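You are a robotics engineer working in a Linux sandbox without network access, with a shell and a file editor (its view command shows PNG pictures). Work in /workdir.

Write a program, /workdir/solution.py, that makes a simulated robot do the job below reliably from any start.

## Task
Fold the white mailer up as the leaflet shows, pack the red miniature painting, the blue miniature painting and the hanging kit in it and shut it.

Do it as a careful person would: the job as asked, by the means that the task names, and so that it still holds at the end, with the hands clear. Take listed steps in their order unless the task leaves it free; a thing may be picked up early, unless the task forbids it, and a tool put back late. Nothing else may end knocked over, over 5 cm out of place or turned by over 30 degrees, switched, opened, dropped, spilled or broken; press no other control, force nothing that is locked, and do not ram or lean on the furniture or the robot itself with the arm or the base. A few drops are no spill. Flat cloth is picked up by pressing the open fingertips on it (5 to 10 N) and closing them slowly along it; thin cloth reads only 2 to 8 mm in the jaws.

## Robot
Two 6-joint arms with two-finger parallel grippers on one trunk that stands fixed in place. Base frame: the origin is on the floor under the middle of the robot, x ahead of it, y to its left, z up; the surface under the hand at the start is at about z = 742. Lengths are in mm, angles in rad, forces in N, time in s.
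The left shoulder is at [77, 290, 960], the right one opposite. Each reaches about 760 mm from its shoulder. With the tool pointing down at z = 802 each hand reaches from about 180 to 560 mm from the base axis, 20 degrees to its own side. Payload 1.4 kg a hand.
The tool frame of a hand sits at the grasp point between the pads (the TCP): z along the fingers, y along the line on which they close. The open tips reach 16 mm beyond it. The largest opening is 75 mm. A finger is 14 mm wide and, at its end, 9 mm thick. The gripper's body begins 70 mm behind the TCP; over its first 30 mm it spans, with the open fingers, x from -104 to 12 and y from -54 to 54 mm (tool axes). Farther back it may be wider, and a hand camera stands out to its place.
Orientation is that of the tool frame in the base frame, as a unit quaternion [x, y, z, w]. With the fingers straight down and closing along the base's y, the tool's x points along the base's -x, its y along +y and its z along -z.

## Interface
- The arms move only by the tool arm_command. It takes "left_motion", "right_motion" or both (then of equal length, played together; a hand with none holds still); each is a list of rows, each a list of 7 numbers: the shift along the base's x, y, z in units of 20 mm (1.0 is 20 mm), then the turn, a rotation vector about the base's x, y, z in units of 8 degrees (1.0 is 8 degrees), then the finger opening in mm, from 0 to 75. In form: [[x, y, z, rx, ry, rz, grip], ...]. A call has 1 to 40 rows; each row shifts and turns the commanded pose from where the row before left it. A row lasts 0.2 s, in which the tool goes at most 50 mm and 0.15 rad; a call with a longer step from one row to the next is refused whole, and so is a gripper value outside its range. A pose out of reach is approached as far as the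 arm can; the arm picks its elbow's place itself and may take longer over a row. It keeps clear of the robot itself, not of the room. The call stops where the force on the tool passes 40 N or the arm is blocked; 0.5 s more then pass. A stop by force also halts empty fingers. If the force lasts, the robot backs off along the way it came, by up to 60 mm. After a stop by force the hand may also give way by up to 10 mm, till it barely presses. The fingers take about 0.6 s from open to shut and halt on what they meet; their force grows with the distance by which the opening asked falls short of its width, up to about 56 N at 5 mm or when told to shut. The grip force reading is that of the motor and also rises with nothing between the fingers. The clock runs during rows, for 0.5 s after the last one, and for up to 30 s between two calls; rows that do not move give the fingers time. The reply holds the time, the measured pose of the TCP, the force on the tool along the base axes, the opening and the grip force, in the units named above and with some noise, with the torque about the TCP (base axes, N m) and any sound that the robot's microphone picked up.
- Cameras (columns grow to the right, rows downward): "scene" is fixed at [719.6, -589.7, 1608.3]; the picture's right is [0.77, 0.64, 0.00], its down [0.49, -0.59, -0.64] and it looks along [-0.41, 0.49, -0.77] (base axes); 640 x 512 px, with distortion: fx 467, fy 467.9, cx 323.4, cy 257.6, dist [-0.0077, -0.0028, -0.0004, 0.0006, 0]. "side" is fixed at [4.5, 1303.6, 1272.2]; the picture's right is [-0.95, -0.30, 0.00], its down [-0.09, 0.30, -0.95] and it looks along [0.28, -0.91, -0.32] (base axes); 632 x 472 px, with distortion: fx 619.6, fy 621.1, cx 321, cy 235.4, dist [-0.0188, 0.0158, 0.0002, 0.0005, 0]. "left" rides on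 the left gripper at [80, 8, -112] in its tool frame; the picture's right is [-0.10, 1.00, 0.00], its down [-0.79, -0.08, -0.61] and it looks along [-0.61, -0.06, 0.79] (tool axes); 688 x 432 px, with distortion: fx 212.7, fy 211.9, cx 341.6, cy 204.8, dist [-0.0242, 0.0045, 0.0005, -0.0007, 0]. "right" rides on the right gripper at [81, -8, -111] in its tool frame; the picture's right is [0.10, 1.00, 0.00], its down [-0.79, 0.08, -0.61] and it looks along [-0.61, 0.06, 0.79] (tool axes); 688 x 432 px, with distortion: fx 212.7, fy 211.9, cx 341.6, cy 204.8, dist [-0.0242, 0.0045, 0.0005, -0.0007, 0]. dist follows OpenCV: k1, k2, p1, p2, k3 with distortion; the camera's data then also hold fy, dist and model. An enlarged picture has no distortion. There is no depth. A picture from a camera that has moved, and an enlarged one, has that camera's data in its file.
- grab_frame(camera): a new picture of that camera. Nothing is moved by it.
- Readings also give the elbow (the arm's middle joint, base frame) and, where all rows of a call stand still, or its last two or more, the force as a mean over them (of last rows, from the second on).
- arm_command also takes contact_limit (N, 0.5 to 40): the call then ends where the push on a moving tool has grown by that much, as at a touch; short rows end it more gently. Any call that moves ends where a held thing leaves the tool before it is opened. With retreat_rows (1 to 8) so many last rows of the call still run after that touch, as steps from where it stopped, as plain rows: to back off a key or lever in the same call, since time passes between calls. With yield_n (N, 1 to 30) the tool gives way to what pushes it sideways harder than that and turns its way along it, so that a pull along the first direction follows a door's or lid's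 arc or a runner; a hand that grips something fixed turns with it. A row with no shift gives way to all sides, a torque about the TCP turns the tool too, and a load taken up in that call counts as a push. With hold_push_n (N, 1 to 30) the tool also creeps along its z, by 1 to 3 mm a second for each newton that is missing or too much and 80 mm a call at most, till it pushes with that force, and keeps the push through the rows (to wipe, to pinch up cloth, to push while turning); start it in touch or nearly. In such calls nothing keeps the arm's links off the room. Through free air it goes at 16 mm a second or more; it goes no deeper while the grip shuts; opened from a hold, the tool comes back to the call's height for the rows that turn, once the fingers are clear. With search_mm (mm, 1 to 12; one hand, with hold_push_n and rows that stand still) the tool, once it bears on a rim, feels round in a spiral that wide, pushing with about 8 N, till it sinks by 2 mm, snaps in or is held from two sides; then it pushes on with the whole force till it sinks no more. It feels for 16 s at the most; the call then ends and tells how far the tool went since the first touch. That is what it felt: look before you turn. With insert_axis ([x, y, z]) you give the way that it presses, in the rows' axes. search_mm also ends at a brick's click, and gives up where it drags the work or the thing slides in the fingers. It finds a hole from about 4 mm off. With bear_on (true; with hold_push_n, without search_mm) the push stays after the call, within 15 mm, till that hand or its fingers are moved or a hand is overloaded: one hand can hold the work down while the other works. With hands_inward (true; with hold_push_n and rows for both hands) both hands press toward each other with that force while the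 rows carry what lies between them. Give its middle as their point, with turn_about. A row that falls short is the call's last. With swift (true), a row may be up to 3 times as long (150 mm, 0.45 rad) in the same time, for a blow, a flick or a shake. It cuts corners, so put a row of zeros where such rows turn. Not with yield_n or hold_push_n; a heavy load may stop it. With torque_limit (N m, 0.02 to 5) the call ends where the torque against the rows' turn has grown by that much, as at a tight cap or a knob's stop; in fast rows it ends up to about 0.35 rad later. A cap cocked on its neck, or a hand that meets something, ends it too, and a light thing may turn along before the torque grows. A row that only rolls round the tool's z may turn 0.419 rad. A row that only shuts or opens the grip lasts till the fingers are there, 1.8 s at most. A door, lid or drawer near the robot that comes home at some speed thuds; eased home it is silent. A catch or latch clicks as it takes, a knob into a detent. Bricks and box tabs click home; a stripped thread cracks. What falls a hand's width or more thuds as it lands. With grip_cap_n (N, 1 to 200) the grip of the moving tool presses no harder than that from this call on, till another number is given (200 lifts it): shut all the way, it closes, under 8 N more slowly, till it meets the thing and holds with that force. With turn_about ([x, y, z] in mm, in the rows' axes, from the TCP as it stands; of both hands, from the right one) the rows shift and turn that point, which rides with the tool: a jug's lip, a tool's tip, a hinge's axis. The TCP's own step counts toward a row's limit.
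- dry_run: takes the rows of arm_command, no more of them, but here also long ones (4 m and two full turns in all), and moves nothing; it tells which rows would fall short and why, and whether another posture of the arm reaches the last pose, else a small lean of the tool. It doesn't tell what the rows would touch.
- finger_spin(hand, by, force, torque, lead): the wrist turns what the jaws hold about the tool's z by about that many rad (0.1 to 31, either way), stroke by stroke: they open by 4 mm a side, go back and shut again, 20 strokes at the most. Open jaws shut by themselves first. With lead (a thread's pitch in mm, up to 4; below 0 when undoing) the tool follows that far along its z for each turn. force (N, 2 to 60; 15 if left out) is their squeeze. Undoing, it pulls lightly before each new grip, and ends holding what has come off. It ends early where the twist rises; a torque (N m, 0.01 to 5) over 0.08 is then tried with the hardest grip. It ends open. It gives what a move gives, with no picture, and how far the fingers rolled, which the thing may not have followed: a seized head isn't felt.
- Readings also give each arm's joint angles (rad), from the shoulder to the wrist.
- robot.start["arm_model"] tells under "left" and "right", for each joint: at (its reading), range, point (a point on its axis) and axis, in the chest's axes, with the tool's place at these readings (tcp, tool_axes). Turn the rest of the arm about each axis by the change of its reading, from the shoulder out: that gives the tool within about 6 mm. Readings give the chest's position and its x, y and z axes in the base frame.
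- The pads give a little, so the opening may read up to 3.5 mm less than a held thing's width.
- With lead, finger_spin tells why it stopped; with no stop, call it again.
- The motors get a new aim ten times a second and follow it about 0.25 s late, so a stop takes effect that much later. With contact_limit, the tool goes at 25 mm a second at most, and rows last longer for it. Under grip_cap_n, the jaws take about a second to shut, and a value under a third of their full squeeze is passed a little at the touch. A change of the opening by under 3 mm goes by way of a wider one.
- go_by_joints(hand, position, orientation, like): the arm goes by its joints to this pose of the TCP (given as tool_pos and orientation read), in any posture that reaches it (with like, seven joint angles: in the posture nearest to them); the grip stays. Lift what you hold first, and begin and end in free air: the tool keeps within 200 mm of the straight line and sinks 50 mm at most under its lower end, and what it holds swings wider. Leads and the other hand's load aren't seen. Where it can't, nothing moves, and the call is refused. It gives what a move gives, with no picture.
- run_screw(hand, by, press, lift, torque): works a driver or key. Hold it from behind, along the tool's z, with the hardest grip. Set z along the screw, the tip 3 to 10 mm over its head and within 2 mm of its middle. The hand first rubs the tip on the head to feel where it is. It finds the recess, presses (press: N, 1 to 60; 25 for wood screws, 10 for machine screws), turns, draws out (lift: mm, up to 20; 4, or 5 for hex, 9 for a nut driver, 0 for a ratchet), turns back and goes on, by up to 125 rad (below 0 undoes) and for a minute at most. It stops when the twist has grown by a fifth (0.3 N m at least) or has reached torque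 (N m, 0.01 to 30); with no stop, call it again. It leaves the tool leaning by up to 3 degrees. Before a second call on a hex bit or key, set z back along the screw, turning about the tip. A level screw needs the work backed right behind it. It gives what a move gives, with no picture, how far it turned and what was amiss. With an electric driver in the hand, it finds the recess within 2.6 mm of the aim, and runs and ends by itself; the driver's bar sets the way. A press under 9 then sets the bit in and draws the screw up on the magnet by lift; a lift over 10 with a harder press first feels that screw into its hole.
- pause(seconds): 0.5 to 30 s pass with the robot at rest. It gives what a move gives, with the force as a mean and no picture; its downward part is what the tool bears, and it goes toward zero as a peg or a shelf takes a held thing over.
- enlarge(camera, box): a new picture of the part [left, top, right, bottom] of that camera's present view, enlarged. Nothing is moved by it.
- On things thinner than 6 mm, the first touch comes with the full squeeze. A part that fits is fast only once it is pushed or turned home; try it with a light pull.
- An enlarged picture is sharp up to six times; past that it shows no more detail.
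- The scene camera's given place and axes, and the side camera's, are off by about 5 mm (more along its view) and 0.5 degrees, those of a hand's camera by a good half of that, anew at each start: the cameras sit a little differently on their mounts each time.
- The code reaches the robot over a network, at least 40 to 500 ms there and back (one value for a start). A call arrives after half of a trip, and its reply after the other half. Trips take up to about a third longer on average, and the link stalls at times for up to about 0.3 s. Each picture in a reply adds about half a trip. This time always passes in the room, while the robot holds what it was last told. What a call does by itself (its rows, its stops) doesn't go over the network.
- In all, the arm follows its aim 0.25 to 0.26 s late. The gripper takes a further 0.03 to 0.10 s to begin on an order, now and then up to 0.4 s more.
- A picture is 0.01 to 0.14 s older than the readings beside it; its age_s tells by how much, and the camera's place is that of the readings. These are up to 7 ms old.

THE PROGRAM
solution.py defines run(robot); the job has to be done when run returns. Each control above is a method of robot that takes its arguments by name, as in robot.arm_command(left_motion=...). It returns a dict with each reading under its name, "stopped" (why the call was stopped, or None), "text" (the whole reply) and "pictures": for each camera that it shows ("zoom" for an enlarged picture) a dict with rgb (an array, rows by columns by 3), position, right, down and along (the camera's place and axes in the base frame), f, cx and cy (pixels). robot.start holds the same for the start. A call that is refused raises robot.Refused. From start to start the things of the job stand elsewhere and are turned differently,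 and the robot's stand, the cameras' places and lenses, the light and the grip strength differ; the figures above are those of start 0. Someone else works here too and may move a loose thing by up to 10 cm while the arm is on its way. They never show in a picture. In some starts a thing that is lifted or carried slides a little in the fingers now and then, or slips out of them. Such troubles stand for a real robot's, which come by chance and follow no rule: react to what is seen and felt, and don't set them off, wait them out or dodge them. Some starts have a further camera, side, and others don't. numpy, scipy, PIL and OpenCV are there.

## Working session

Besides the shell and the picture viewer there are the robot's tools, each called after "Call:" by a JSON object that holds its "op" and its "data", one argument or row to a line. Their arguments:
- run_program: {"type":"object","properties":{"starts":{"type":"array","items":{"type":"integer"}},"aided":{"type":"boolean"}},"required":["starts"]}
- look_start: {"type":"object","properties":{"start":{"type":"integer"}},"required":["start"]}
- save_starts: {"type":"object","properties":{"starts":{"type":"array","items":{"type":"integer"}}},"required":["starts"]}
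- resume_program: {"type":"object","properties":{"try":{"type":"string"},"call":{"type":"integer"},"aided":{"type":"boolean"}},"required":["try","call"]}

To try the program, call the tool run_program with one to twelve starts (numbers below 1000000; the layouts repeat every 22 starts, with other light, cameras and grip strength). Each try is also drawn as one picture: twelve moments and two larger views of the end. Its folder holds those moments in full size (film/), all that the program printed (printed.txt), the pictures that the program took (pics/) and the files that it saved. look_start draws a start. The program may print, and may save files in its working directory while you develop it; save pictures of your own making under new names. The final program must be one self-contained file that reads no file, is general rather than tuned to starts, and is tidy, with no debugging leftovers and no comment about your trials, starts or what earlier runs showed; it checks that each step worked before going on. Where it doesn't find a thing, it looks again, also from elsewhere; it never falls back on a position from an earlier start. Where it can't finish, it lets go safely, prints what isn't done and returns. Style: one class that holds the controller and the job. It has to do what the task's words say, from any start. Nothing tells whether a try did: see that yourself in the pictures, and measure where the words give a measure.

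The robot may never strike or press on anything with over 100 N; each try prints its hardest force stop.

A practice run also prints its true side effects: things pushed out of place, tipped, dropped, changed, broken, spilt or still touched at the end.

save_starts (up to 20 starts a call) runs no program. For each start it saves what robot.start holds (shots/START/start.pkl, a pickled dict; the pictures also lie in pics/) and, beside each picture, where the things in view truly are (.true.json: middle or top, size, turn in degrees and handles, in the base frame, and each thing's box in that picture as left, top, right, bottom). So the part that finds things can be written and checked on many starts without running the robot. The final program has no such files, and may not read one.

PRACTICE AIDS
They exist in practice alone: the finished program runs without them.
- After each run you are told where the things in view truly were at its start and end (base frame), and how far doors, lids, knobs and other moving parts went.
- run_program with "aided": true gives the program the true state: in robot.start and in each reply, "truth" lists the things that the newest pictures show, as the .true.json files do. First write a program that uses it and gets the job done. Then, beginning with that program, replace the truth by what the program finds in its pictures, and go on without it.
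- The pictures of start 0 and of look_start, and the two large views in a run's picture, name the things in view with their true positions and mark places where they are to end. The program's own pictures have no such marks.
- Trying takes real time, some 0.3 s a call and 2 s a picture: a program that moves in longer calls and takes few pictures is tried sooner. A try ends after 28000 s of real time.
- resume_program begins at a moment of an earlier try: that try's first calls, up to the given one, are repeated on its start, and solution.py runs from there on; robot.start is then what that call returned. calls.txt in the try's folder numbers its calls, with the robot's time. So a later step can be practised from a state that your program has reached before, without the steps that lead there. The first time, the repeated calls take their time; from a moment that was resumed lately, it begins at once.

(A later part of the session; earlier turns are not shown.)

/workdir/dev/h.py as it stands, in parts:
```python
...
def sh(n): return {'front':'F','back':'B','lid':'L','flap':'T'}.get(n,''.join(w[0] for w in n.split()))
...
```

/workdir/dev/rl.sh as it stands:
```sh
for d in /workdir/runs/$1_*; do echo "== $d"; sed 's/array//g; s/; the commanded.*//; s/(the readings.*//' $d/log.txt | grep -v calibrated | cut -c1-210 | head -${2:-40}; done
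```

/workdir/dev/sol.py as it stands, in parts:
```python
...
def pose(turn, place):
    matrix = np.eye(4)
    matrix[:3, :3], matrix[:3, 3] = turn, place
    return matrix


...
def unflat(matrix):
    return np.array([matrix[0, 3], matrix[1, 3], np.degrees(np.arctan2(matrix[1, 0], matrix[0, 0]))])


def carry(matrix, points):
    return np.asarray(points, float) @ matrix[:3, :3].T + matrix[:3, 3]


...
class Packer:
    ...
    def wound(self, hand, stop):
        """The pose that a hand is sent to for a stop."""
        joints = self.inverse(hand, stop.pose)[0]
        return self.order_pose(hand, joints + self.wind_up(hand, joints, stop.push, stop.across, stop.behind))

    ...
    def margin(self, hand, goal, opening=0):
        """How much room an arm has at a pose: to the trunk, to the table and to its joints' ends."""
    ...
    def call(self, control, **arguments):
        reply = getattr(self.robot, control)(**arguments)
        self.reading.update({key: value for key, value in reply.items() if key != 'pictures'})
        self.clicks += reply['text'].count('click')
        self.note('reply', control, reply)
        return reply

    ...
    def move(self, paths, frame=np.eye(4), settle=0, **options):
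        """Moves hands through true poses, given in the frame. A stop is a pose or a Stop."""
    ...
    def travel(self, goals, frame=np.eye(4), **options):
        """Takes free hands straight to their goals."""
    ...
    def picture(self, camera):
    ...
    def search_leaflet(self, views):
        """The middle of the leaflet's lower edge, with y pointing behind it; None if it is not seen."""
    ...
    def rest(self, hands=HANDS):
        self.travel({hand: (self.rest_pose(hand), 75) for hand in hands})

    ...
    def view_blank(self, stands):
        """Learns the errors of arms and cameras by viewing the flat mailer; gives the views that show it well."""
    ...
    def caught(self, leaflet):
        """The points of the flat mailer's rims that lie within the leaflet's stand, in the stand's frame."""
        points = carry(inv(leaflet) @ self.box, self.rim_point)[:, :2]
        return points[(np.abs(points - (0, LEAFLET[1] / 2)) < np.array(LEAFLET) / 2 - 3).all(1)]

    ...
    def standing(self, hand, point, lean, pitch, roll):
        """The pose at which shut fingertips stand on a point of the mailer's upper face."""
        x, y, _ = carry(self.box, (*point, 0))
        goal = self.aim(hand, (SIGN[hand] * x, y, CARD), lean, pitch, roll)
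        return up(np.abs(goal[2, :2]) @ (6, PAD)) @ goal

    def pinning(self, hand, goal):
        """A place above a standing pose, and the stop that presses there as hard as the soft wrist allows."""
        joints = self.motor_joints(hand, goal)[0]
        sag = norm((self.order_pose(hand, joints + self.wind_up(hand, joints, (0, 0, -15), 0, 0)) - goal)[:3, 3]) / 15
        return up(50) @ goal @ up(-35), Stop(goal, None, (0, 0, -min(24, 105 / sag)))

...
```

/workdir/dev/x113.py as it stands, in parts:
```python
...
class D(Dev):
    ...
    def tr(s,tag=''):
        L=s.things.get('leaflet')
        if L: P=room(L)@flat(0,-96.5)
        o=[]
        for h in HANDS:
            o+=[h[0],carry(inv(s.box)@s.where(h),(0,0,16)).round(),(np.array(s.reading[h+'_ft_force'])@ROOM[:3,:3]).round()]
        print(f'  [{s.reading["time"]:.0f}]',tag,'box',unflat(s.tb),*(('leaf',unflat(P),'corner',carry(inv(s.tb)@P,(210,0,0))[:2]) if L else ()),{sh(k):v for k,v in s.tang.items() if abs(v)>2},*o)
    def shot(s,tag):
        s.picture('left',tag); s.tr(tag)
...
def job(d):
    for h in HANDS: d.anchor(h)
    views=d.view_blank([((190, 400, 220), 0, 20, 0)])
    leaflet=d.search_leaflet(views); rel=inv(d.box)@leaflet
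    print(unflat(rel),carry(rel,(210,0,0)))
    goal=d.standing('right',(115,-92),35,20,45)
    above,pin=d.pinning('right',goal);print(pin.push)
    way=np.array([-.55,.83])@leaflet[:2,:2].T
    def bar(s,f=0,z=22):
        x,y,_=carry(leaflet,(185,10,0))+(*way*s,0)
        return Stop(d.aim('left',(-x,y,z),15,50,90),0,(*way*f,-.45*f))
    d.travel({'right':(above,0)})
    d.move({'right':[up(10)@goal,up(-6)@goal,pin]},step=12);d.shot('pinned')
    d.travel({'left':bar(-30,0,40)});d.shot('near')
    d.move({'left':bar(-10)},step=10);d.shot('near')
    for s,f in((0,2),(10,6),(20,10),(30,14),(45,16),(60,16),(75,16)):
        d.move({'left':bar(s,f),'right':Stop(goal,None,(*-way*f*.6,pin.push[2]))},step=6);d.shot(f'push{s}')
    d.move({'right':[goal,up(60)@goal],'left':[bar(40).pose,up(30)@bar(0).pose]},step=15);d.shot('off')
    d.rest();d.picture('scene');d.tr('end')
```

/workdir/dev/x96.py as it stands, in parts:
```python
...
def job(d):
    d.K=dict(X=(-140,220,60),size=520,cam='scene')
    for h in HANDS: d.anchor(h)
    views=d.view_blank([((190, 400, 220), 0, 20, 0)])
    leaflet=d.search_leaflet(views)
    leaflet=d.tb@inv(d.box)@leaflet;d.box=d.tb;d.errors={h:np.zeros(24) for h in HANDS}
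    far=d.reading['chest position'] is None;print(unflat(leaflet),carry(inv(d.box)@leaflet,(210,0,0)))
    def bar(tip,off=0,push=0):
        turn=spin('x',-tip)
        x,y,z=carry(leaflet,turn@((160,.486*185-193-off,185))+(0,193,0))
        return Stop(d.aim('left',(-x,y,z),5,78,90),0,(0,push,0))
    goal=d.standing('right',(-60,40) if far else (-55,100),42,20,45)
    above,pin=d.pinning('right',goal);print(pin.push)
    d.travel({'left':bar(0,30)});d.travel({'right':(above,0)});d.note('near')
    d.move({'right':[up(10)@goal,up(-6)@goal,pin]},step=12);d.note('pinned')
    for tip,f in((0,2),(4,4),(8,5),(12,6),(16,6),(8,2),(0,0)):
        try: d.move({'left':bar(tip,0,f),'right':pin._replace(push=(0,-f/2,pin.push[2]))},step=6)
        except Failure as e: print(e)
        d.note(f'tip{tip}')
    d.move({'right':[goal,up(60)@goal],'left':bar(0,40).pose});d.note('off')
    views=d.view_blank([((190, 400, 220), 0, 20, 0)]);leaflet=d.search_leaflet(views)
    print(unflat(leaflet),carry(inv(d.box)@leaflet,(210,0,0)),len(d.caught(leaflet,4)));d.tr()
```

Call:
{"op": "run_program", "data": {
  "starts": [4],
  "aided": true
}}

```text
start 4: the program ran to its end; ended at 65 s after 44 calls; force stops 2, the hardest at 40 N; side effects: none; picture: runs/114_start4/film.png
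truly, at the start (base frame, mm): white mailer middle [469.0, -7.0, 744.0], turned -89.0 degrees; red miniature painting middle [316.0, 238.0, 750.0], turned -133.0 degrees; white mailer inside top [473.0, -7.0, 745.0], turned -89.0 degrees; blue miniature painting middle [259.0, 93.0, 750.0], turned 147.0 degrees; hanging kit middle [468.0, -373.0, 750.0], turned 128.0 degrees; white mailer left front ear middle [376.0, 106.0, 744.0], turned to 0.5 degrees (shut 90.0, open 0.0); white mailer right front ear middle [379.0, -124.0, 743.0], turned to 0.3 degrees (shut 90.0, open 0.0); white mailer left wall top middle [466.0, 163.0, 744.0], turned to 0.4 degrees (shut 90.0, open 0.0); white mailer left inner wall middle [466.0, 202.0, 744.0], turned to 0.4 degrees (shut 90.0, open 0.0); white mailer left outer wall middle [467.0, 123.0, 744.0], turned to -0.0 degrees (shut 90.0, open 0.0); white mailer front wall middle [376.0, -9.0, 744.0], turned to 0.0 degrees (shut 90.0, open 0.0); white mailer right outer wall middle [471.0, -137.0, 743.0], turned to 0.1 degrees (shut 90.0, open 0.0); white mailer right wall top middle [472.0, -177.0, 743.0], turned to 0.0 degrees (shut 90.0, open 0.0); white mailer right inner wall middle [472.0, -216.0, 743.0], turned to 0.1 degrees (shut 90.0, open 0.0); white mailer left back ear middle [559.0, 109.0, 744.0], turned to 0.2 degrees (shut 90.0, open 0.0); white mailer right back ear middle [562.0, -121.0, 744.0], turned to 0.4 degrees (shut 90.0, open 0.0)
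truly, at the end (base frame, mm): white mailer middle [524.0, 10.0, 744.0], turned -81.0 degrees; red miniature painting middle [316.0, 238.0, 750.0], turned -133.0 degrees; white mailer inside top [528.0, 11.0, 745.0], turned -81.0 degrees; blue miniature painting middle [259.0, 93.0, 750.0], turned 147.0 degrees; hanging kit middle [468.0, -373.0, 750.0], turned 128.0 degrees; white mailer left inner wall middle [492.0, 217.0, 744.0], turned to 0.4 degrees (shut 90.0, open 0.0); white mailer left wall top middle [498.0, 178.0, 744.0], turned to 0.4 degrees (shut 90.0, open 0.0); white mailer left front ear middle [416.0, 110.0, 744.0], turned to 0.4 degrees (shut 90.0, open 0.0); white mailer left outer wall middle [504.0, 139.0, 744.0], turned to 0.1 degrees (shut 90.0, open 0.0); white mailer right front ear middle [451.0, -117.0, 744.0], turned to -0.4 degrees (shut 90.0, open 0.0); white mailer right inner wall middle [556.0, -196.0, 744.0], turned to -0.0 degrees (shut 90.0, open 0.0); white mailer right wall top middle [550.0, -157.0, 744.0], turned to -0.1 degrees (shut 90.0, open 0.0); white mailer right outer wall middle [544.0, -118.0, 744.0], turned to -0.2 degrees (shut 90.0, open 0.0); white mailer left back ear middle [597.0, 138.0, 744.0], turned to 0.6 degrees (shut 90.0, open 0.0); white mailer front wall middle [432.0, -4.0, 744.0], turned to 0.1 degrees (shut 90.0, open 0.0); white mailer right back ear middle [632.0, -89.0, 744.0], turned to 0.3 degrees (shut 90.0, open 0.0)
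truly, parts that move: white mailer left front ear turns from 90 (shut) to 0 (open) degrees: 0.5 at the start, 0.3 to 0.9 on the way, 0.4 at the end; white mailer right front ear turns from 90 (shut) to 0 (open) degrees: 0.3 at the start, -0.7 to 0.6 on the way, -0.4 at the end; white mailer left wall top turns from 90 (shut) to 0 (open) degrees: 0.4 at the start, 0.1 to 0.5 on the way, 0.4 at the end; white mailer left inner wall turns from 90 (shut) to 0 (open) degrees: 0.4 at the start, 0.2 to 0.4 on the way, 0.4 at the end; white mailer left outer wall turns from 90 (shut) to 0 (open) degrees: -0 at the start, -0 to 0.8 on the way, 0.1 at the end; white mailer front wall turns from 90 (shut) to 0 (open) degrees: 0 at the start, -0.5 to 0.2 on the way, 0.1 at the end; white mailer right outer wall turns from 90 (shut) to 0 (open) degrees: 0.1 at the start, -0.4 to 0.4 on the way, -0.2 at the end; white mailer right wall top turns from 90 (shut) to 0 (open) degrees: 0 at the start, -0.3 to 0.1 on the way, -0.1 at the end
```

```bash
cd /workdir; bash dev/rl.sh 114
```

```text
== /workdir/runs/114_start4
[-276.   183.1   -0.2] [-66.  182.3   0. ]
(0, 0, np.float64(-20.6739449756519))
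5.817803581537241 5.817803581537241 [np.float64(54.258967697451595), np.float64(107.29685558374165)]
  [15] pinned box [  8. 483.   6.] {} l [-209.  -64.  223.] [-1. -0.  0.] r [117. -99.   4.] [-0.  1. 18.]
  [19] near box [  9. 483.   6.] {} l [-70. 155.  31.] [-3. -4.  4.] r [ 118. -100.    4.] [ 0. -0. 22.]
  [21] near box [ 10. 483.   6.] {} l [-77. 179.  23.] [-1. -2.  2.] r [ 119. -100.    4.] [-0.  2. 16.]
   !! 18 stopped (right hand): the force on the tool passed its limit at 40 N 
  [24] push0,2 box [ 10. 487.   5.] {} l [-78. 190.  30.] [ 2.  4. -2.] r [113. -90.  13.] [ 0.  3. -1.]
  [29] push0,8 box [ 10. 494.   6.] {} l [-104.  194.   25.] [1. 1. 1.] r [116. -94.  11.] [ 1. -1.  1.]
  [33] push0,14 box [ 11. 502.   7.] {} l [-128.  198.   25.] [ 0. -1.  1.] r [117. -94.  10.] [ 1. -0.  2.]
   !! 26 stopped in row 5 (left hand): the force on the tool passed its limit at 40 N 
  [37] push5,18 box [  8. 504.   7.] {} l [-130.  202.   30.] [ 0. -1.  0.] r [116. -92.  12.] [ 0.  0. -0.]
  [44] push10,22 box [-11. 531.   9.] leaf [-308.6  668.4    8. ] corner [-62.4 178.6] {'L': 2.5} l [-181.  223.   23.] [ 1. -8. 21.] r [116. -92.  12.] [ 1. -0.  0.]
  [48] push20,22 box [-15. 534.   9.] leaf [-313.2  672.2    7. ] corner [-63.1 175.8] {'L': 2.5} l [-189.  227.   25.] [ 2. -7. 15.] r [116. -92.  11.] [ 0.  0. -0.]
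  [52] push35,22 box [-23. 533.   8.] leaf [-317.9  677.     6. ] corner [-62.1 176.3] {'L': 2.6} l [-196.  231.   25.] [  2. -15.  20.] r [116. -92.  11.] [-0. -1. -0.]
  [58] off box [ -5. 527.   9.] {} l [-82. 168.  34.] [ 1.  1. -1.] r [115. -95.  63.] [-0. -1. -3.]
  [64] end box [-10. 524.   9.] {} l [-278.  -80.  197.] [ 2. -6. -2.] r [ 248. -134.  196.] [-1. -2. -1.]
```

```bash
cd /workdir; python3 - <<'E'
s=open('dev/x113.py').read()
i=s.index("    goal=d.standing('right'")
s=s[:i]+'''    for N,f in ((10,6),(14,10)):
        d.rest();d.picture('scene');d.picture('left')
        L=d.things.get('leaflet')
        views=d.view_blank([((190, 400, 220), 0, 20, 0)])
        leaflet=d.search_leaflet(views); rel=inv(d.box)@leaflet
        print('seen',unflat(rel),carry(rel,(210,0,0)))
        goal=d.standing('right',(112,-92),35,20,45)
        above,pin=d.pinning('right',goal)
        way=np.array([-.4,.92])@leaflet[:2,:2].T
        def bar(s,f=0,z=20):
            x,y,_=carry(leaflet,(185,8,0))+(*way*s,0)
            return Stop(d.aim('left',(-x,y,z),-8,58,90),0,(*way*f,-.55*f))
        d.travel({'right':(above,0)})
        d.move({'right':[up(10)@goal,up(-6)@goal,Stop(goal,None,(0,0,-N))]},step=12);d.shot('pinned')
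        d.travel({'left':bar(-40,0,40)})
        ok=d.move({'left':[bar(-10),bar(0,f)]},step=8);d.shot('pushing')
        for k in range(6):
            if not ok: break
            ok=not d.call('pause',seconds=5)['stopped'];d.shot(f'hold{k}')
        d.move({'left':[bar(-10).pose,up(30)@bar(-30).pose]},step=15);d.move({'right':[goal,up(60)@goal]},step=15)
        d.rest();d.picture('left');d.picture('right');d.tr('end')
    views=d.view_blank([((190, 400, 220), 0, 20, 0)])
    leaflet=d.search_leaflet(views); rel=inv(d.box)@leaflet
    print('seen',unflat(rel),carry(rel,(210,0,0)))
'''
open('dev/x115.py','w').write(s)
E
cp dev/x115.py solution.py
```

```text
(no output)
```

Call:
{"op": "run_program", "data": {
  "starts": [4,194],
  "aided": true
}}

```text
start 4: the program ran to its end; ended at 122 s after 75 calls; force stops 1, the hardest at 40 N; side effects: art mailer does not stay where it was left; picture: runs/115_start4/film.png
truly, at the start (base frame, mm): white mailer middle [469.0, -7.0, 744.0], turned -89.0 degrees; red miniature painting middle [316.0, 238.0, 750.0], turned -133.0 degrees; white mailer inside top [473.0, -7.0, 745.0], turned -89.0 degrees; blue miniature painting middle [259.0, 93.0, 750.0], turned 147.0 degrees; hanging kit middle [468.0, -373.0, 750.0], turned 128.0 degrees; white mailer left front ear middle [376.0, 106.0, 744.0], turned to 0.5 degrees (shut 90.0, open 0.0); white mailer right front ear middle [379.0, -124.0, 743.0], turned to 0.3 degrees (shut 90.0, open 0.0); white mailer left wall top middle [466.0, 163.0, 744.0], turned to 0.4 degrees (shut 90.0, open 0.0); white mailer left inner wall middle [466.0, 202.0, 744.0], turned to 0.4 degrees (shut 90.0, open 0.0); white mailer left outer wall middle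 [467.0, 123.0, 744.0], turned to -0.0 degrees (shut 90.0, open 0.0); white mailer front wall middle [376.0, -9.0, 744.0], turned to 0.0 degrees (shut 90.0, open 0.0); white mailer right outer wall middle [471.0, -137.0, 743.0], turned to 0.1 degrees (shut 90.0, open 0.0); white mailer right wall top middle [472.0, -177.0, 743.0], turned to 0.0 degrees (shut 90.0, open 0.0); white mailer right inner wall middle [472.0, -216.0, 743.0], turned to 0.1 degrees (shut 90.0, open 0.0); white mailer left back ear middle [559.0, 109.0, 744.0], turned to 0.2 degrees (shut 90.0, open 0.0); white mailer right back ear middle [562.0, -121.0, 744.0], turned to 0.4 degrees (shut 90.0, open 0.0)
truly, at the end (base frame, mm): white mailer middle [489.0, -36.0, 744.0], turned -69.0 degrees; red miniature painting middle [316.0, 238.0, 750.0], turned -133.0 degrees; white mailer inside top [493.0, -35.0, 745.0], turned -69.0 degrees; blue miniature painting middle [259.0, 93.0, 750.0], turned 147.0 degrees; hanging kit middle [468.0, -373.0, 750.0], turned 128.0 degrees; white mailer left inner wall middle [414.0, 159.0, 745.0], turned to 0.3 degrees (shut 90.0, open 0.0); white mailer right front ear middle [445.0, -177.0, 744.0], turned to -0.7 degrees (shut 90.0, open 0.0); white mailer left wall top middle [428.0, 122.0, 744.0], turned to 0.4 degrees (shut 90.0, open 0.0); white mailer left outer wall middle [442.0, 85.0, 744.0], turned to 0.5 degrees (shut 90.0, open 0.0); white mailer front wall middle [402.0, -69.0, 744.0], turned to -0.0 degrees (shut 90.0, open 0.0); white mailer right outer wall middle [536.0, -157.0, 744.0], turned to -0.3 degrees (shut 90.0, open 0.0); white mailer left front ear middle [362.0, 38.0, 744.0], turned to 0.9 degrees (shut 90.0, open 0.0); white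 mailer right wall top middle [550.0, -195.0, 744.0], turned to -0.2 degrees (shut 90.0, open 0.0); white mailer left back ear middle [533.0, 104.0, 744.0], turned to 0.9 degrees (shut 90.0, open 0.0); white mailer right inner wall middle [564.0, -231.0, 744.0], turned to -0.2 degrees (shut 90.0, open 0.0); leaflet middle [648.0, 313.0, 875.0], turned -74.0 degrees
truly, parts that move: white mailer left front ear turns from 90 (shut) to 0 (open) degrees: 0.5 at the start, 0.3 to 1 on the way, 0.9 at the end; white mailer right front ear turns from 90 (shut) to 0 (open) degrees: 0.3 at the start, -0.8 to 0.5 on the way, -0.7 at the end; white mailer left wall top turns from 90 (shut) to 0 (open) degrees: 0.4 at the start, 0.2 to 0.5 on the way, 0.4 at the end; white mailer left inner wall turns from 90 (shut) to 0 (open) degrees: 0.4 at the start, 0 to 0.4 on the way, 0.3 at the end; white mailer left outer wall turns from 90 (shut) to 0 (open) degrees: -0 at the start, -0 to 1.2 on the way, 0.5 at the end; white mailer front wall turns from 90 (shut) to 0 (open) degrees: 0 at the start, -0.2 to 0.3 on the way, -0 at the end; white mailer right outer wall turns from 90 (shut) to 0 (open) degrees: 0.1 at the start, -0.6 to 0.3 on the way, -0.3 at the end; white mailer right wall top turns from 90 (shut) to 0 (open) degrees: 0 at the start, -0.3 to 0.1 on the way, -0.2 at the end

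start 194: the program ran to its end; ended at 169 s after 86 calls; force stops 0; side effects: none; picture: runs/115_start194/film.png
truly, at the start (base frame, mm): white mailer middle [414.0, 9.0, 743.0], turned -85.0 degrees; red miniature painting middle [258.0, 377.0, 750.0], turned 145.0 degrees; white mailer inside top [418.0, 10.0, 745.0], turned -85.0 degrees; blue miniature painting middle [290.0, 258.0, 750.0], turned 162.0 degrees; hanging kit middle [423.0, -422.0, 750.0], turned -80.0 degrees; white mailer left front ear middle [313.0, 116.0, 744.0], turned to 0.3 degrees (shut 90.0, open 0.0); white mailer right front ear middle [333.0, -113.0, 744.0], turned to 0.3 degrees (shut 90.0, open 0.0); white mailer left wall top middle [399.0, 179.0, 744.0], turned to -0.0 degrees (shut 90.0, open 0.0); white mailer left outer wall middle [403.0, 139.0, 744.0], turned to 0.1 degrees (shut 90.0, open 0.0); white mailer left inner wall middle [396.0, 218.0, 744.0], turned to 0.1 degrees (shut 90.0, open 0.0); white mailer front wall middle [321.0, 1.0, 744.0], turned to 0.1 degrees (shut 90.0, open 0.0); white mailer right outer wall middle [425.0, -120.0, 744.0], turned to 0.0 degrees (shut 90.0, open 0.0); white mailer right wall top middle [429.0, -160.0, 744.0], turned to 0.1 degrees (shut 90.0, open 0.0); white mailer right inner wall middle [432.0, -199.0, 744.0], turned to 0.2 degrees (shut 90.0, open 0.0); white mailer left back ear middle [495.0, 132.0, 744.0], turned to 0.4 degrees (shut 90.0, open 0.0); white mailer right back ear middle [515.0, -97.0, 744.0], turned to 0.4 degrees (shut 90.0, open 0.0)
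truly, at the end (base frame, mm): white mailer middle [449.0, 11.0, 744.0], turned -92.0 degrees; red miniature painting middle [258.0, 377.0, 750.0], turned 145.0 degrees; white mailer inside top [453.0, 11.0, 745.0], turned -92.0 degrees; blue miniature painting middle [290.0, 258.0, 750.0], turned 162.0 degrees; hanging kit middle [423.0, -422.0, 750.0], turned -80.0 degrees; white mailer right inner wall middle [442.0, -198.0, 744.0], turned to 0.2 degrees (shut 90.0, open 0.0); white mailer left wall top middle [454.0, 181.0, 744.0], turned to -0.0 degrees (shut 90.0, open 0.0); white mailer left inner wall middle [455.0, 220.0, 744.0], turned to 0.0 degrees (shut 90.0, open 0.0); white mailer right wall top middle [443.0, -159.0, 744.0], turned to 0.1 degrees (shut 90.0, open 0.0); white mailer left front ear middle [361.0, 129.0, 744.0], turned to 0.3 degrees (shut 90.0, open 0.0); white mailer left outer wall middle [453.0, 141.0, 744.0], turned to -0.0 degrees (shut 90.0, open 0.0); white mailer right outer wall middle [444.0, -119.0, 744.0], turned to 0.0 degrees (shut 90.0, open 0.0); white mailer right front ear middle [353.0, -101.0, 744.0], turned to 0.0 degrees (shut 90.0, open 0.0); white mailer left back ear middle [544.0, 123.0, 744.0], turned to 0.4 degrees (shut 90.0, open 0.0); white mailer right back ear middle [536.0, -107.0, 744.0], turned to 0.3 degrees (shut 90.0, open 0.0); white mailer front wall middle [356.0, 14.0, 744.0], turned to -0.0 degrees (shut 90.0, open 0.0)
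truly, parts that move: white mailer left front ear turns from 90 (shut) to 0 (open) degrees: 0.3 at the start, 0.3 to 0.3 on the way, 0.3 at the end; white mailer right front ear turns from 90 (shut) to 0 (open) degrees: 0.3 at the start, -0.1 to 0.3 on the way, 0 at the end; white mailer left wall top turns from 90 (shut) to 0 (open) degrees: -0 at the start, -0 to -0 on the way, -0 at the end; white mailer left outer wall turns from 90 (shut) to 0 (open) degrees: 0.1 at the start, 0 to 0.1 on the way, -0 at the end; white mailer left inner wall turns from 90 (shut) to 0 (open) degrees: 0.1 at the start, 0 to 0.1 on the way, 0 at the end; white mailer front wall turns from 90 (shut) to 0 (open) degrees: 0.1 at the start, -0 to 0.1 on the way, -0 at the end; white mailer right outer wall turns from 90 (shut) to 0 (open) degrees: 0 at the start, 0 to 0 on the way, 0 at the end; white mailer right wall top turns from 90 (shut) to 0 (open) degrees: 0.1 at the start, 0.1 to 0.1 on the way, 0.1 at the end
```

```bash
cd /workdir; bash dev/rl.sh 115
```

```text
== /workdir/runs/115_start194
[-340.5  244.1  -11.3] [-134.6  202.9    0. ]
seen [-340.6  244.2  -11.5] [-134.8  202.3    0. ]
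  [28] pinned box [-12. 416.   5.] {} l [-187.    4.  207.] [1. 2. 0.] r [115. -91.   8.] [ 0. -0. 13.]
  [35] pushing box [-11. 427.   3.] {'L': 3.4} l [-153.  215.   16.] [ 2. -7.  4.] r [114. -87.   8.] [-1. -0.  7.]
  [41] hold0 box [-11. 428.   3.] {'L': 3.3} l [-153.  216.   15.] [ 2. -6.  4.] r [114. -86.   8.] [-2.  0.  7.]
  [48] hold1 box [-11. 429.   2.] {'L': 3.1} l [-154.  216.   15.] [ 3. -6.  4.] r [114. -86.   8.] [-2.  2.  7.]
  [54] hold2 box [-11. 430.   2.] {'L': 3.0} l [-155.  216.   15.] [ 1. -6.  4.] r [114. -86.   8.] [-1.  1.  8.]
  [60] hold3 box [-11. 431.   2.] {'L': 2.9} l [-155.  216.   15.] [ 3. -7.  5.] r [114. -85.   8.] [-2.  1.  8.]
  [67] hold4 box [-11. 432.   2.] {'L': 2.8} l [-155.  217.   15.] [ 2. -6.  5.] r [113. -85.   8.] [-1.  1.  8.]
  [73] hold5 box [-11. 433.   1.] {'L': 2.7} l [-155.  217.   15.] [ 3. -5.  4.] r [113. -85.   8.] [-1.  1.  7.]
  [84] end box [-11. 433.   1.] {'L': 2.5} l [-261.  -16.  198.] [ 1. -0. -2.] r [272. -79. 193.] [-1. -1. -1.]
seen [-348.1  221.4   -9. ] [-140.6  188.5    0. ]
  [103] pinned box [-13. 435.   1.] {'L': 2.5} l [-188.  -25.  209.] [-0. -0. -0.] r [116. -99.   7.] [ 1. -1. 17.]
  [110] pushing box [-12. 444.  -1.] {'L': 2.2} l [-158.  200.   14.] [  3. -10.   7.] r [114. -94.   7.] [-0.  0. 10.]
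  [117] hold0 box [-12. 444.  -1.] {'L': 2.2} l [-158.  200.   14.] [ 4. -9.  6.] r [114. -94.   7.] [-2.  1. 10.]
  [123] hold1 box [-12. 445.  -1.] {'L': 2.1} l [-158.  200.   14.] [ 4. -8.  6.] r [114. -93.   7.] [-0.  1. 10.]
  [129] hold2 box [-12. 446.  -1.] {} l [-158.  200.   13.] [ 3. -8.  6.] r [114. -93.   7.] [-0.  1. 10.]
  [136] hold3 box [-11. 447.  -1.] {} l [-159.  201.   13.] [ 4. -8.  5.] r [114. -93.   7.] [-1.  1. 12.]
  [142] hold4 box [-11. 447.  -1.] {} l [-159.  201.   13.] [ 4. -8.  5.] r [113. -92.   7.] [-1.  1. 11.]
  [149] hold5 box [-11. 448.  -2.] {} l [-159.  201.   13.] [ 3. -8.  6.] r [113. -92.   8.] [-2.  1. 10.]
  [161] end box [-11. 449.  -2.] {} l [-256.  -52.  200.] [-1.  5. -0.] r [273. -89. 196.] [-1. -2. -1.]
seen [-354.9  204.    -6.2] [-146.2  181.4    0. ]
== /workdir/runs/115_start4
[-275.9  183.2   -0.1] [-65.9 182.7   0. ]
seen [-274.8  189.6   -2.5] [-65.  180.6   0. ]
  [25] pinned box [  6. 491.  10.] {} l [-216.  -59.  222.] [-1. -1. -1.] r [115. -92.   7.] [ 4. -3. 23.]
  [32] pushing box [  6. 500.   9.] {} l [-86. 191.  24.] [6. 1. 0.] r [118. -91.   8.] [-0. -1.  8.]
  [38] hold0 box [  4. 505.   8.] {} l [-103.  198.   22.] [ 0. -2.  3.] r [119. -92.   7.] [-1.  0.  9.]
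  [44] hold1 box [  4. 507.   7.] {} l [-108.  200.   23.] [-0. -1.  6.] r [120. -92.   7.] [ 3. -2. 15.]
  [50] hold2 box [  4. 508.   7.] {} l [-109.  200.   23.] [ 0. -1.  4.] r [120. -91.   7.] [ 1. -1. 11.]
  [56] hold3 box [  3. 508.   6.] {} l [-110.  200.   23.] [-2. -2.  6.] r [120. -91.   7.] [ 2.  0. 14.]
  [62] hold4 box [  2. 509.   6.] {'L': 2.5} l [-111.  200.   23.] [-1. -4. 10.] r [120. -90.   7.] [ 2.  0. 14.]
  [68] hold5 box [  1. 510.   6.] {'L': 4.0} l [-111.  200.   23.] [ 0. -3.  4.] r [119. -90.   7.] [ 2. -0. 11.]
  [78] end box [  2. 498.  11.] leaf [-299.6  614.3   11. ] corner [-63.9 171.7] {'L': 3.8} l [-284.  -73.  198.] [-3.  5. -0.] r [ 237. -164.  198.] [-0. -3. -1.]
seen [-275.3  177.2   -2. ] [-65.4 170.1   0. ]
  [93] pinned box [ 23. 478.  19.] {'L': 3.8} l [-222.  -29.  218.] [-1. -2.  0.] r [114. -96.   6.] [ 1. -2. 18.]
  [100] pushing box [ 15. 503.  15.] {'L': 3.2} l [-99. 186.  25.] [ 2. -4.  4.] r [115. -94.   7.] [ 1.  1. 13.]
   !! 60 stopped (left hand): the force on the tool passed its limit at 40 N 
  [105] hold0 box [ 16. 510.  14.] {'L': 3.7} l [-122.  197.   30.] [ 0.  0. -0.] r [117. -88.  13.] [ 0. -1.  1.]
  [116] end box [ 32. 495.  19.] leaf [-287.7  574.4   14. ] corner [-67.2 160.8] {'L': 3.4} l [-292.  -35.  198.] [-1.  6. -0.] r [ 212. -189.  195.] [-1. -1. -1.]
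seen [-324.8  183.1   -5. ] [-115.6  165.     0. ]
```

```bash
cd /workdir; python3 - <<'E'
s=open('dev/x113.py').read()
i=s.index("    goal=d.standing('right'")
s=s[:i]+'''    for N,f in ((15,9),(15,9)):
        goal=d.standing('right',(112,92),35,20,45)
        above,pin=d.pinning('right',goal);N=min(N,-.85*pin.push[2])
        way=leaflet[:2,0]*-1
        def bar(s,f=0,z=16):
            x,y,_=carry(leaflet,(220-s,30,0))
            return Stop(d.aim('left',(-x,y,z),0,40,0),0,(*way*f,0))
        print(N,d.margin('left',bar(0).pose),norm((d.wound('left',bar(0,f))-bar(0).pose)[:3,3]))
        d.travel({'right':(above,0)})
        d.move({'right':[up(10)@goal,up(-6)@goal,Stop(goal,None,(0,0,-N))]},step=12)
        d.travel({'left':(bar(-20).pose@up(-60),0)})
        d.move({'left':bar(-20)},step=15);d.shot('near')
        ok=d.move({'left':[bar(0),bar(0,f)]},step=8);d.shot('pushing')
        for k in range(4):
            if not ok: break
            ok=not d.call('pause',seconds=6)['stopped'];d.shot(f'hold{k}')
        d.move({'left':[bar(-15).pose,bar(-15).pose@up(-60)]},step=15);d.move({'right':[goal,up(60)@goal]},step=15)
        views=d.view_blank([((190, 400, 220), 0, 20, 0)])
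        leaflet=d.search_leaflet(views); rel=inv(d.box)@leaflet
        print('seen',unflat(leaflet),carry(rel,(210,0,0)),len(d.caught(leaflet)));d.tr()
        if carry(rel,(210,0,0))[0]<-152: break
'''
s=s.replace("print(unflat(rel),carry","print(unflat(leaflet),carry")
open('dev/x116.py','w').write(s)
E
cp dev/x116.py solution.py
```

```text
(no output)
```

Call:
{"op": "run_program", "data": {
  "starts": [194,4],
  "aided": true
}}

```text
start 194: the program ran to its end; ended at 134 s after 61 calls; force stops 0; side effects: none; picture: runs/116_start194/film.png
truly, at the start (base frame, mm): white mailer middle [414.0, 9.0, 743.0], turned -85.0 degrees; red miniature painting middle [258.0, 377.0, 750.0], turned 145.0 degrees; white mailer inside top [418.0, 10.0, 745.0], turned -85.0 degrees; blue miniature painting middle [290.0, 258.0, 750.0], turned 162.0 degrees; hanging kit middle [423.0, -422.0, 750.0], turned -80.0 degrees; white mailer left front ear middle [313.0, 116.0, 744.0], turned to 0.3 degrees (shut 90.0, open 0.0); white mailer right front ear middle [333.0, -113.0, 744.0], turned to 0.3 degrees (shut 90.0, open 0.0); white mailer left wall top middle [399.0, 179.0, 744.0], turned to -0.0 degrees (shut 90.0, open 0.0); white mailer left outer wall middle [403.0, 139.0, 744.0], turned to 0.1 degrees (shut 90.0, open 0.0); white mailer left inner wall middle [396.0, 218.0, 744.0], turned to 0.1 degrees (shut 90.0, open 0.0); white mailer front wall middle [321.0, 1.0, 744.0], turned to 0.1 degrees (shut 90.0, open 0.0); white mailer right outer wall middle [425.0, -120.0, 744.0], turned to 0.0 degrees (shut 90.0, open 0.0); white mailer right wall top middle [429.0, -160.0, 744.0], turned to 0.1 degrees (shut 90.0, open 0.0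); white mailer right inner wall middle [432.0, -199.0, 744.0], turned to 0.2 degrees (shut 90.0, open 0.0); white mailer left back ear middle [495.0, 132.0, 744.0], turned to 0.4 degrees (shut 90.0, open 0.0); white mailer right back ear middle [515.0, -97.0, 744.0], turned to 0.4 degrees (shut 90.0, open 0.0)
truly, at the end (base frame, mm): white mailer middle [438.0, 42.0, 744.0], turned -84.0 degrees; red miniature painting middle [258.0, 377.0, 750.0], turned 145.0 degrees; white mailer inside top [442.0, 42.0, 745.0], turned -84.0 degrees; blue miniature painting middle [290.0, 258.0, 750.0], turned 162.0 degrees; hanging kit middle [423.0, -422.0, 750.0], turned -80.0 degrees; white mailer left wall top middle [419.0, 211.0, 744.0], turned to -0.1 degrees (shut 90.0, open 0.0); white mailer left outer wall middle [424.0, 171.0, 744.0], turned to -0.3 degrees (shut 90.0, open 0.0); white mailer left inner wall middle [415.0, 250.0, 744.0], turned to -0.0 degrees (shut 90.0, open 0.0); white mailer left front ear middle [335.0, 146.0, 744.0], turned to 0.2 degrees (shut 90.0, open 0.0); white mailer right inner wall middle [462.0, -166.0, 744.0], turned to 0.1 degrees (shut 90.0, open 0.0); white mailer right wall top middle [457.0, -127.0, 744.0], turned to 0.1 degrees (shut 90.0, open 0.0); white mailer left back ear middle [517.0, 167.0, 744.0], turned to 0.2 degrees (shut 90.0, open 0.0); white mailer right front ear middle [360.0, -83.0, 744.0], turned to 0.3 degrees (shut 90.0, open 0.0); white mailer right outer wall middle [453.0, -87.0, 744.0], turned to 0.2 degrees (shut 90.0, open 0.0); white mailer front wall middle [346.0, 32.0, 744.0], turned to 0.1 degrees (shut 90.0, open 0.0); white mailer back wall middle [531.0, 52.0, 744.0], turned to 0.2 degrees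 (shut 90.0, open 0.0)
truly, parts that move: white mailer left front ear turns from 90 (shut) to 0 (open) degrees: 0.3 at the start, 0.2 to 0.3 on the way, 0.2 at the end; white mailer right front ear turns from 90 (shut) to 0 (open) degrees: 0.3 at the start, 0.3 to 0.3 on the way, 0.3 at the end; white mailer left wall top turns from 90 (shut) to 0 (open) degrees: -0 at the start, -0.1 to -0 on the way, -0.1 at the end; white mailer left outer wall turns from 90 (shut) to 0 (open) degrees: 0.1 at the start, -0.3 to 0.1 on the way, -0.3 at the end; white mailer left inner wall turns from 90 (shut) to 0 (open) degrees: 0.1 at the start, -0 to 0.1 on the way, -0 at the end; white mailer front wall turns from 90 (shut) to 0 (open) degrees: 0.1 at the start, 0.1 to 0.1 on the way, 0.1 at the end; white mailer right outer wall turns from 90 (shut) to 0 (open) degrees: 0 at the start, 0 to 0.4 on the way, 0.2 at the end; white mailer right wall top turns from 90 (shut) to 0 (open) degrees: 0.1 at the start, 0.1 to 0.1 on the way, 0.1 at the end

start 4: the program ran to its end; ended at 97 s after 54 calls; force stops 1, the hardest at 40 N; side effects: none; picture: runs/116_start4/film.png
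truly, at the start (base frame, mm): white mailer middle [469.0, -7.0, 744.0], turned -89.0 degrees; red miniature painting middle [316.0, 238.0, 750.0], turned -133.0 degrees; white mailer inside top [473.0, -7.0, 745.0], turned -89.0 degrees; blue miniature painting middle [259.0, 93.0, 750.0], turned 147.0 degrees; hanging kit middle [468.0, -373.0, 750.0], turned 128.0 degrees; white mailer left front ear middle [376.0, 106.0, 744.0], turned to 0.5 degrees (shut 90.0, open 0.0); white mailer right front ear middle [379.0, -124.0, 743.0], turned to 0.3 degrees (shut 90.0, open 0.0); white mailer left wall top middle [466.0, 163.0, 744.0], turned to 0.4 degrees (shut 90.0, open 0.0); white mailer left inner wall middle [466.0, 202.0, 744.0], turned to 0.4 degrees (shut 90.0, open 0.0); white mailer left outer wall middle [467.0, 123.0, 744.0], turned to -0.0 degrees (shut 90.0, open 0.0); white mailer front wall middle [376.0, -9.0, 744.0], turned to 0.0 degrees (shut 90.0, open 0.0); white mailer right outer wall middle [471.0, -137.0, 743.0], turned to 0.1 degrees (shut 90.0, open 0.0); white mailer right wall top middle [472.0, -177.0, 743.0], turned to 0.0 degrees (shut 90.0, open 0.0); white mailer right inner wall middle [472.0, -216.0, 743.0], turned to 0.1 degrees (shut 90.0, open 0.0); white mailer left back ear middle [559.0, 109.0, 744.0], turned to 0.2 degrees (shut 90.0, open 0.0); white mailer right back ear middle [562.0, -121.0, 744.0], turned to 0.4 degrees (shut 90.0, open 0.0)
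truly, at the end (base frame, mm): white mailer middle [533.0, 13.0, 744.0], turned -69.0 degrees; red miniature painting middle [316.0, 238.0, 750.0], turned -133.0 degrees; white mailer inside top [536.0, 14.0, 745.0], turned -69.0 degrees; blue miniature painting middle [259.0, 93.0, 750.0], turned 147.0 degrees; hanging kit middle [468.0, -373.0, 750.0], turned 128.0 degrees; white mailer left inner wall middle [458.0, 208.0, 744.0], turned to 0.3 degrees (shut 90.0, open 0.0); white mailer left wall top middle [472.0, 171.0, 744.0], turned to 0.3 degrees (shut 90.0, open 0.0); white mailer left front ear middle [406.0, 87.0, 744.0], turned to 0.5 degrees (shut 90.0, open 0.0); white mailer left outer wall middle [486.0, 134.0, 744.0], turned to 0.3 degrees (shut 90.0, open 0.0); white mailer right front ear middle [488.0, -128.0, 744.0], turned to -0.4 degrees (shut 90.0, open 0.0); white mailer front wall middle [446.0, -20.0, 744.0], turned to -0.0 degrees (shut 90.0, open 0.0); white mailer left back ear middle [577.0, 153.0, 744.0], turned to 0.6 degrees (shut 90.0, open 0.0); white mailer right outer wall middle [579.0, -109.0, 744.0], turned to -0.3 degrees (shut 90.0, open 0.0); white mailer right wall top middle [594.0, -146.0, 744.0], turned to -0.2 degrees (shut 90.0, open 0.0); white mailer right inner wall middle [608.0, -182.0, 744.0], turned to -0.0 degrees (shut 90.0, open 0.0); white mailer left lid wing middle [665.0, 181.0, 747.0], turned to 0.1 degrees (shut 90.0, open 0.0)
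truly, parts that move: white mailer left front ear turns from 90 (shut) to 0 (open) degrees: 0.5 at the start, 0.3 to 0.8 on the way, 0.5 at the end; white mailer right front ear turns from 90 (shut) to 0 (open) degrees: 0.3 at the start, -0.5 to 0.6 on the way, -0.4 at the end; white mailer left wall top turns from 90 (shut) to 0 (open) degrees: 0.4 at the start, 0.2 to 0.5 on the way, 0.3 at the end; white mailer left inner wall turns from 90 (shut) to 0 (open) degrees: 0.4 at the start, 0 to 0.4 on the way, 0.3 at the end; white mailer left outer wall turns from 90 (shut) to 0 (open) degrees: -0 at the start, -0 to 0.7 on the way, 0.3 at the end; white mailer front wall turns from 90 (shut) to 0 (open) degrees: 0 at the start, 0 to 0.2 on the way, -0 at the end; white mailer right outer wall turns from 90 (shut) to 0 (open) degrees: 0.1 at the start, -0.4 to 0.2 on the way, -0.3 at the end; white mailer right wall top turns from 90 (shut) to 0 (open) degrees: 0 at the start, -0.2 to 0.8 on the way, -0.2 at the end
```

```bash
cd /workdir; bash dev/rl.sh 116
```

```text
== /workdir/runs/116_start194
[-377.6  612.9   -4.7] [-134.8  201.8    0. ]
11.85963847414994 44.2428388643373 67.38243991935843
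  [21] near box [-13. 420.   6.] {'L': 3.7} l [-103.  222.    8.] [-2. -6.  1.] r [116.  95.  22.] [ 2. -2. 17.]
  [25] pushing box [-21. 423.   7.] {'L': 4.2} l [-139.  226.    8.] [ 9. -1. -0.] r [109. 102.  22.] [ 1. -6. 16.]
  [32] hold0 box [-23. 424.   7.] {'L': 3.7} l [-140.  226.    8.] [ 8. -2.  0.] r [109. 103.  23.] [-0. -2. 14.]
  [39] hold1 box [-24. 425.   6.] {'L': 3.2} l [-140.  226.    8.] [ 8. -2.  0.] r [108. 103.  23.] [-1. -1. 15.]
  [47] hold2 box [-25. 426.   6.] {'L': 2.9} l [-141.  226.    8.] [ 8. -2.  1.] r [107. 103.  23.] [-2. -2. 13.]
  [54] hold3 box [-26. 427.   6.] {'L': 2.7} l [-141.  226.    7.] [ 8. -2. -0.] r [107. 103.  23.] [-0. -1. 14.]
seen [-400.4  604.4   -2.9] [-139.4  188.7    0. ] 5
  [70]  box [-26. 426.   5.] {'L': 2.5} l [-171.  -10.  208.] [-3. -6. -3.] r [212. -54. 230.] [-1.  3.  1.]
11.272280886272465 44.2428388643373 66.41166273358601
  [83] near box [-31. 435.   6.] {'L': 2.3} l [-107.  211.   10.] [-2. -7.  1.] r [114.  98.  24.] [ 1. -2. 18.]
  [87] pushing box [-39. 437.   8.] {'L': 2.3} l [-145.  214.    7.] [ 5. -6.  2.] r [107. 105.  24.] [-1. -1. 15.]
  [95] hold0 box [-40. 437.   7.] {'L': 2.2} l [-146.  214.    8.] [ 8. -1. -0.] r [107. 105.  24.] [-0. -0. 15.]
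  [102] hold1 box [-40. 438.   7.] {'L': 2.1} l [-146.  214.    8.] [ 8. -1.  1.] r [107. 105.  24.] [-1. -2. 16.]
  [109] hold2 box [-41. 439.   7.] {} l [-147.  214.    8.] [ 7. -1.  1.] r [107. 105.  24.] [-1. -2. 15.]
  [117] hold3 box [-42. 439.   7.] {} l [-147.  214.    8.] [ 6. -1.  0.] r [106. 105.  24.] [-1. -1. 14.]
seen [-420.8  595.9   -0.8] [-141.8  179.8    0. ] 6
  [133]  box [-42. 438.   6.] {} l [-158.  -18.  207.] [0. 4. 2.] r [223. -69. 225.] [ 2. -2. -1.]
== /workdir/runs/116_start4
[-288.6  628.9    5.3] [-66.7 182.5   0. ]
12.853842561461677 21.570390371749877 77.4035813567164
  [19] near box [ 17. 480.   5.] {'L': 2.2} l [-31. 217.  50.] [ 1. -3.  7.] r [125.  90.   5.] [ 0. -0.  9.]
   !! 15 stopped in row 12 (left hand): the force on the tool passed its limit at 40 N 
  [23] pushing box [  7. 487.   7.] {} l [-52. 204.  11.] [ 5.  8. -3.] r [123.  96.  12.] [ 1. -4.  2.]
seen [-350.1  610.8    8. ] [-109.2  181.7    0. ] 12
  [36]  box [ -1. 481.   7.] {} l [-205.  -57.  222.] [-3. -7. -4.] r [ 179. -109.  220.] [2. 2. 0.]
12.4193822209449 44.2428388643373 74.69704356501973
   !! 29 stopped in row 15 (right hand): the arm was blocked (hand on something outside)
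  [50] near box [ 16. 531.  13.] {} l [-71. 223.  36.] [-2. -9.  4.] r [116.  98.  11.] [ 1. -0. -0.]
  [54] pushing box [ -3. 544.  13.] {} l [-155.  223.   17.] [ -3. -11.   2.] r [116.  98.  11.] [0. 0. 1.]
  [61] hold0 box [ -9. 544.  13.] {} l [-162.  221.   14.] [-0. -2.  4.] r [115.  98.  11.] [ 0. -0.  0.]
  [68] hold1 box [-17. 544.  13.] {} l [-163.  225.   19.] [ 0. -1.  2.] r [116.  97.  10.] [ 0.  0. -0.]
  [75] hold2 box [-31. 544.  13.] {} l [-163.  225.   19.] [ 1. -1.  5.] r [116.  97.  10.] [-0. -0. -0.]
  [82] hold3 box [-43. 544.  13.] {'L': 2.5} l [-163.  225.   19.] [-0. -2.  3.] r [115.  96.  10.] [-1. -1.  0.]
seen [-341.8  587.8   21.2] [-64.9 171.7   0. ] 62
  [96]  box [-13. 533.  21.] {'L': 3.5} l [-217.  -61.  219.] [-1. -2. -1.] r [ 141. -201.  217.] [ 3. -5. -4.]
```

```bash
cd /workdir; grep -h "leaflet\|Stopped" runs/103_start194/notes.txt | cut -c1-170; python3 - <<'E'
s=open('dev/x113.py').read()
i=s.index("    views=d.view_blank")
s=s[:i]+'''    for k in range(9):
        views=d.view_blank([((190, 400, 220), 0, 20, 0)])
        leaflet=d.search_leaflet(views); rel=inv(d.box)@leaflet
        print(d.reading['time'],'leaf',unflat(leaflet),'box',unflat(d.tb),carry(rel,(210,0,0))[:2],len(d.caught(leaflet)),{sh(k):v for k,v in d.tang.items() if abs(v)>.15 and k in('lid','left wing','left front ear')})
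        d.call('pause',seconds=25)
'''
open('dev/x117.py','w').write(s)
E
cp dev/x117.py solution.py
```

```text
[8] c0 leaflet (array([-377.2,  613.7,   -4.5]), array([-134.4,  202.8,    0. ])) 3
[45] c0 leaflet (array([-383.8,  618.4,   -5.6]), array([-135.7,  197. ,    0. ])) 4
[82] c0 leaflet (array([-390.5,  621.5,   -6. ]), array([-135.8,  192.4,    0. ])) 5
```

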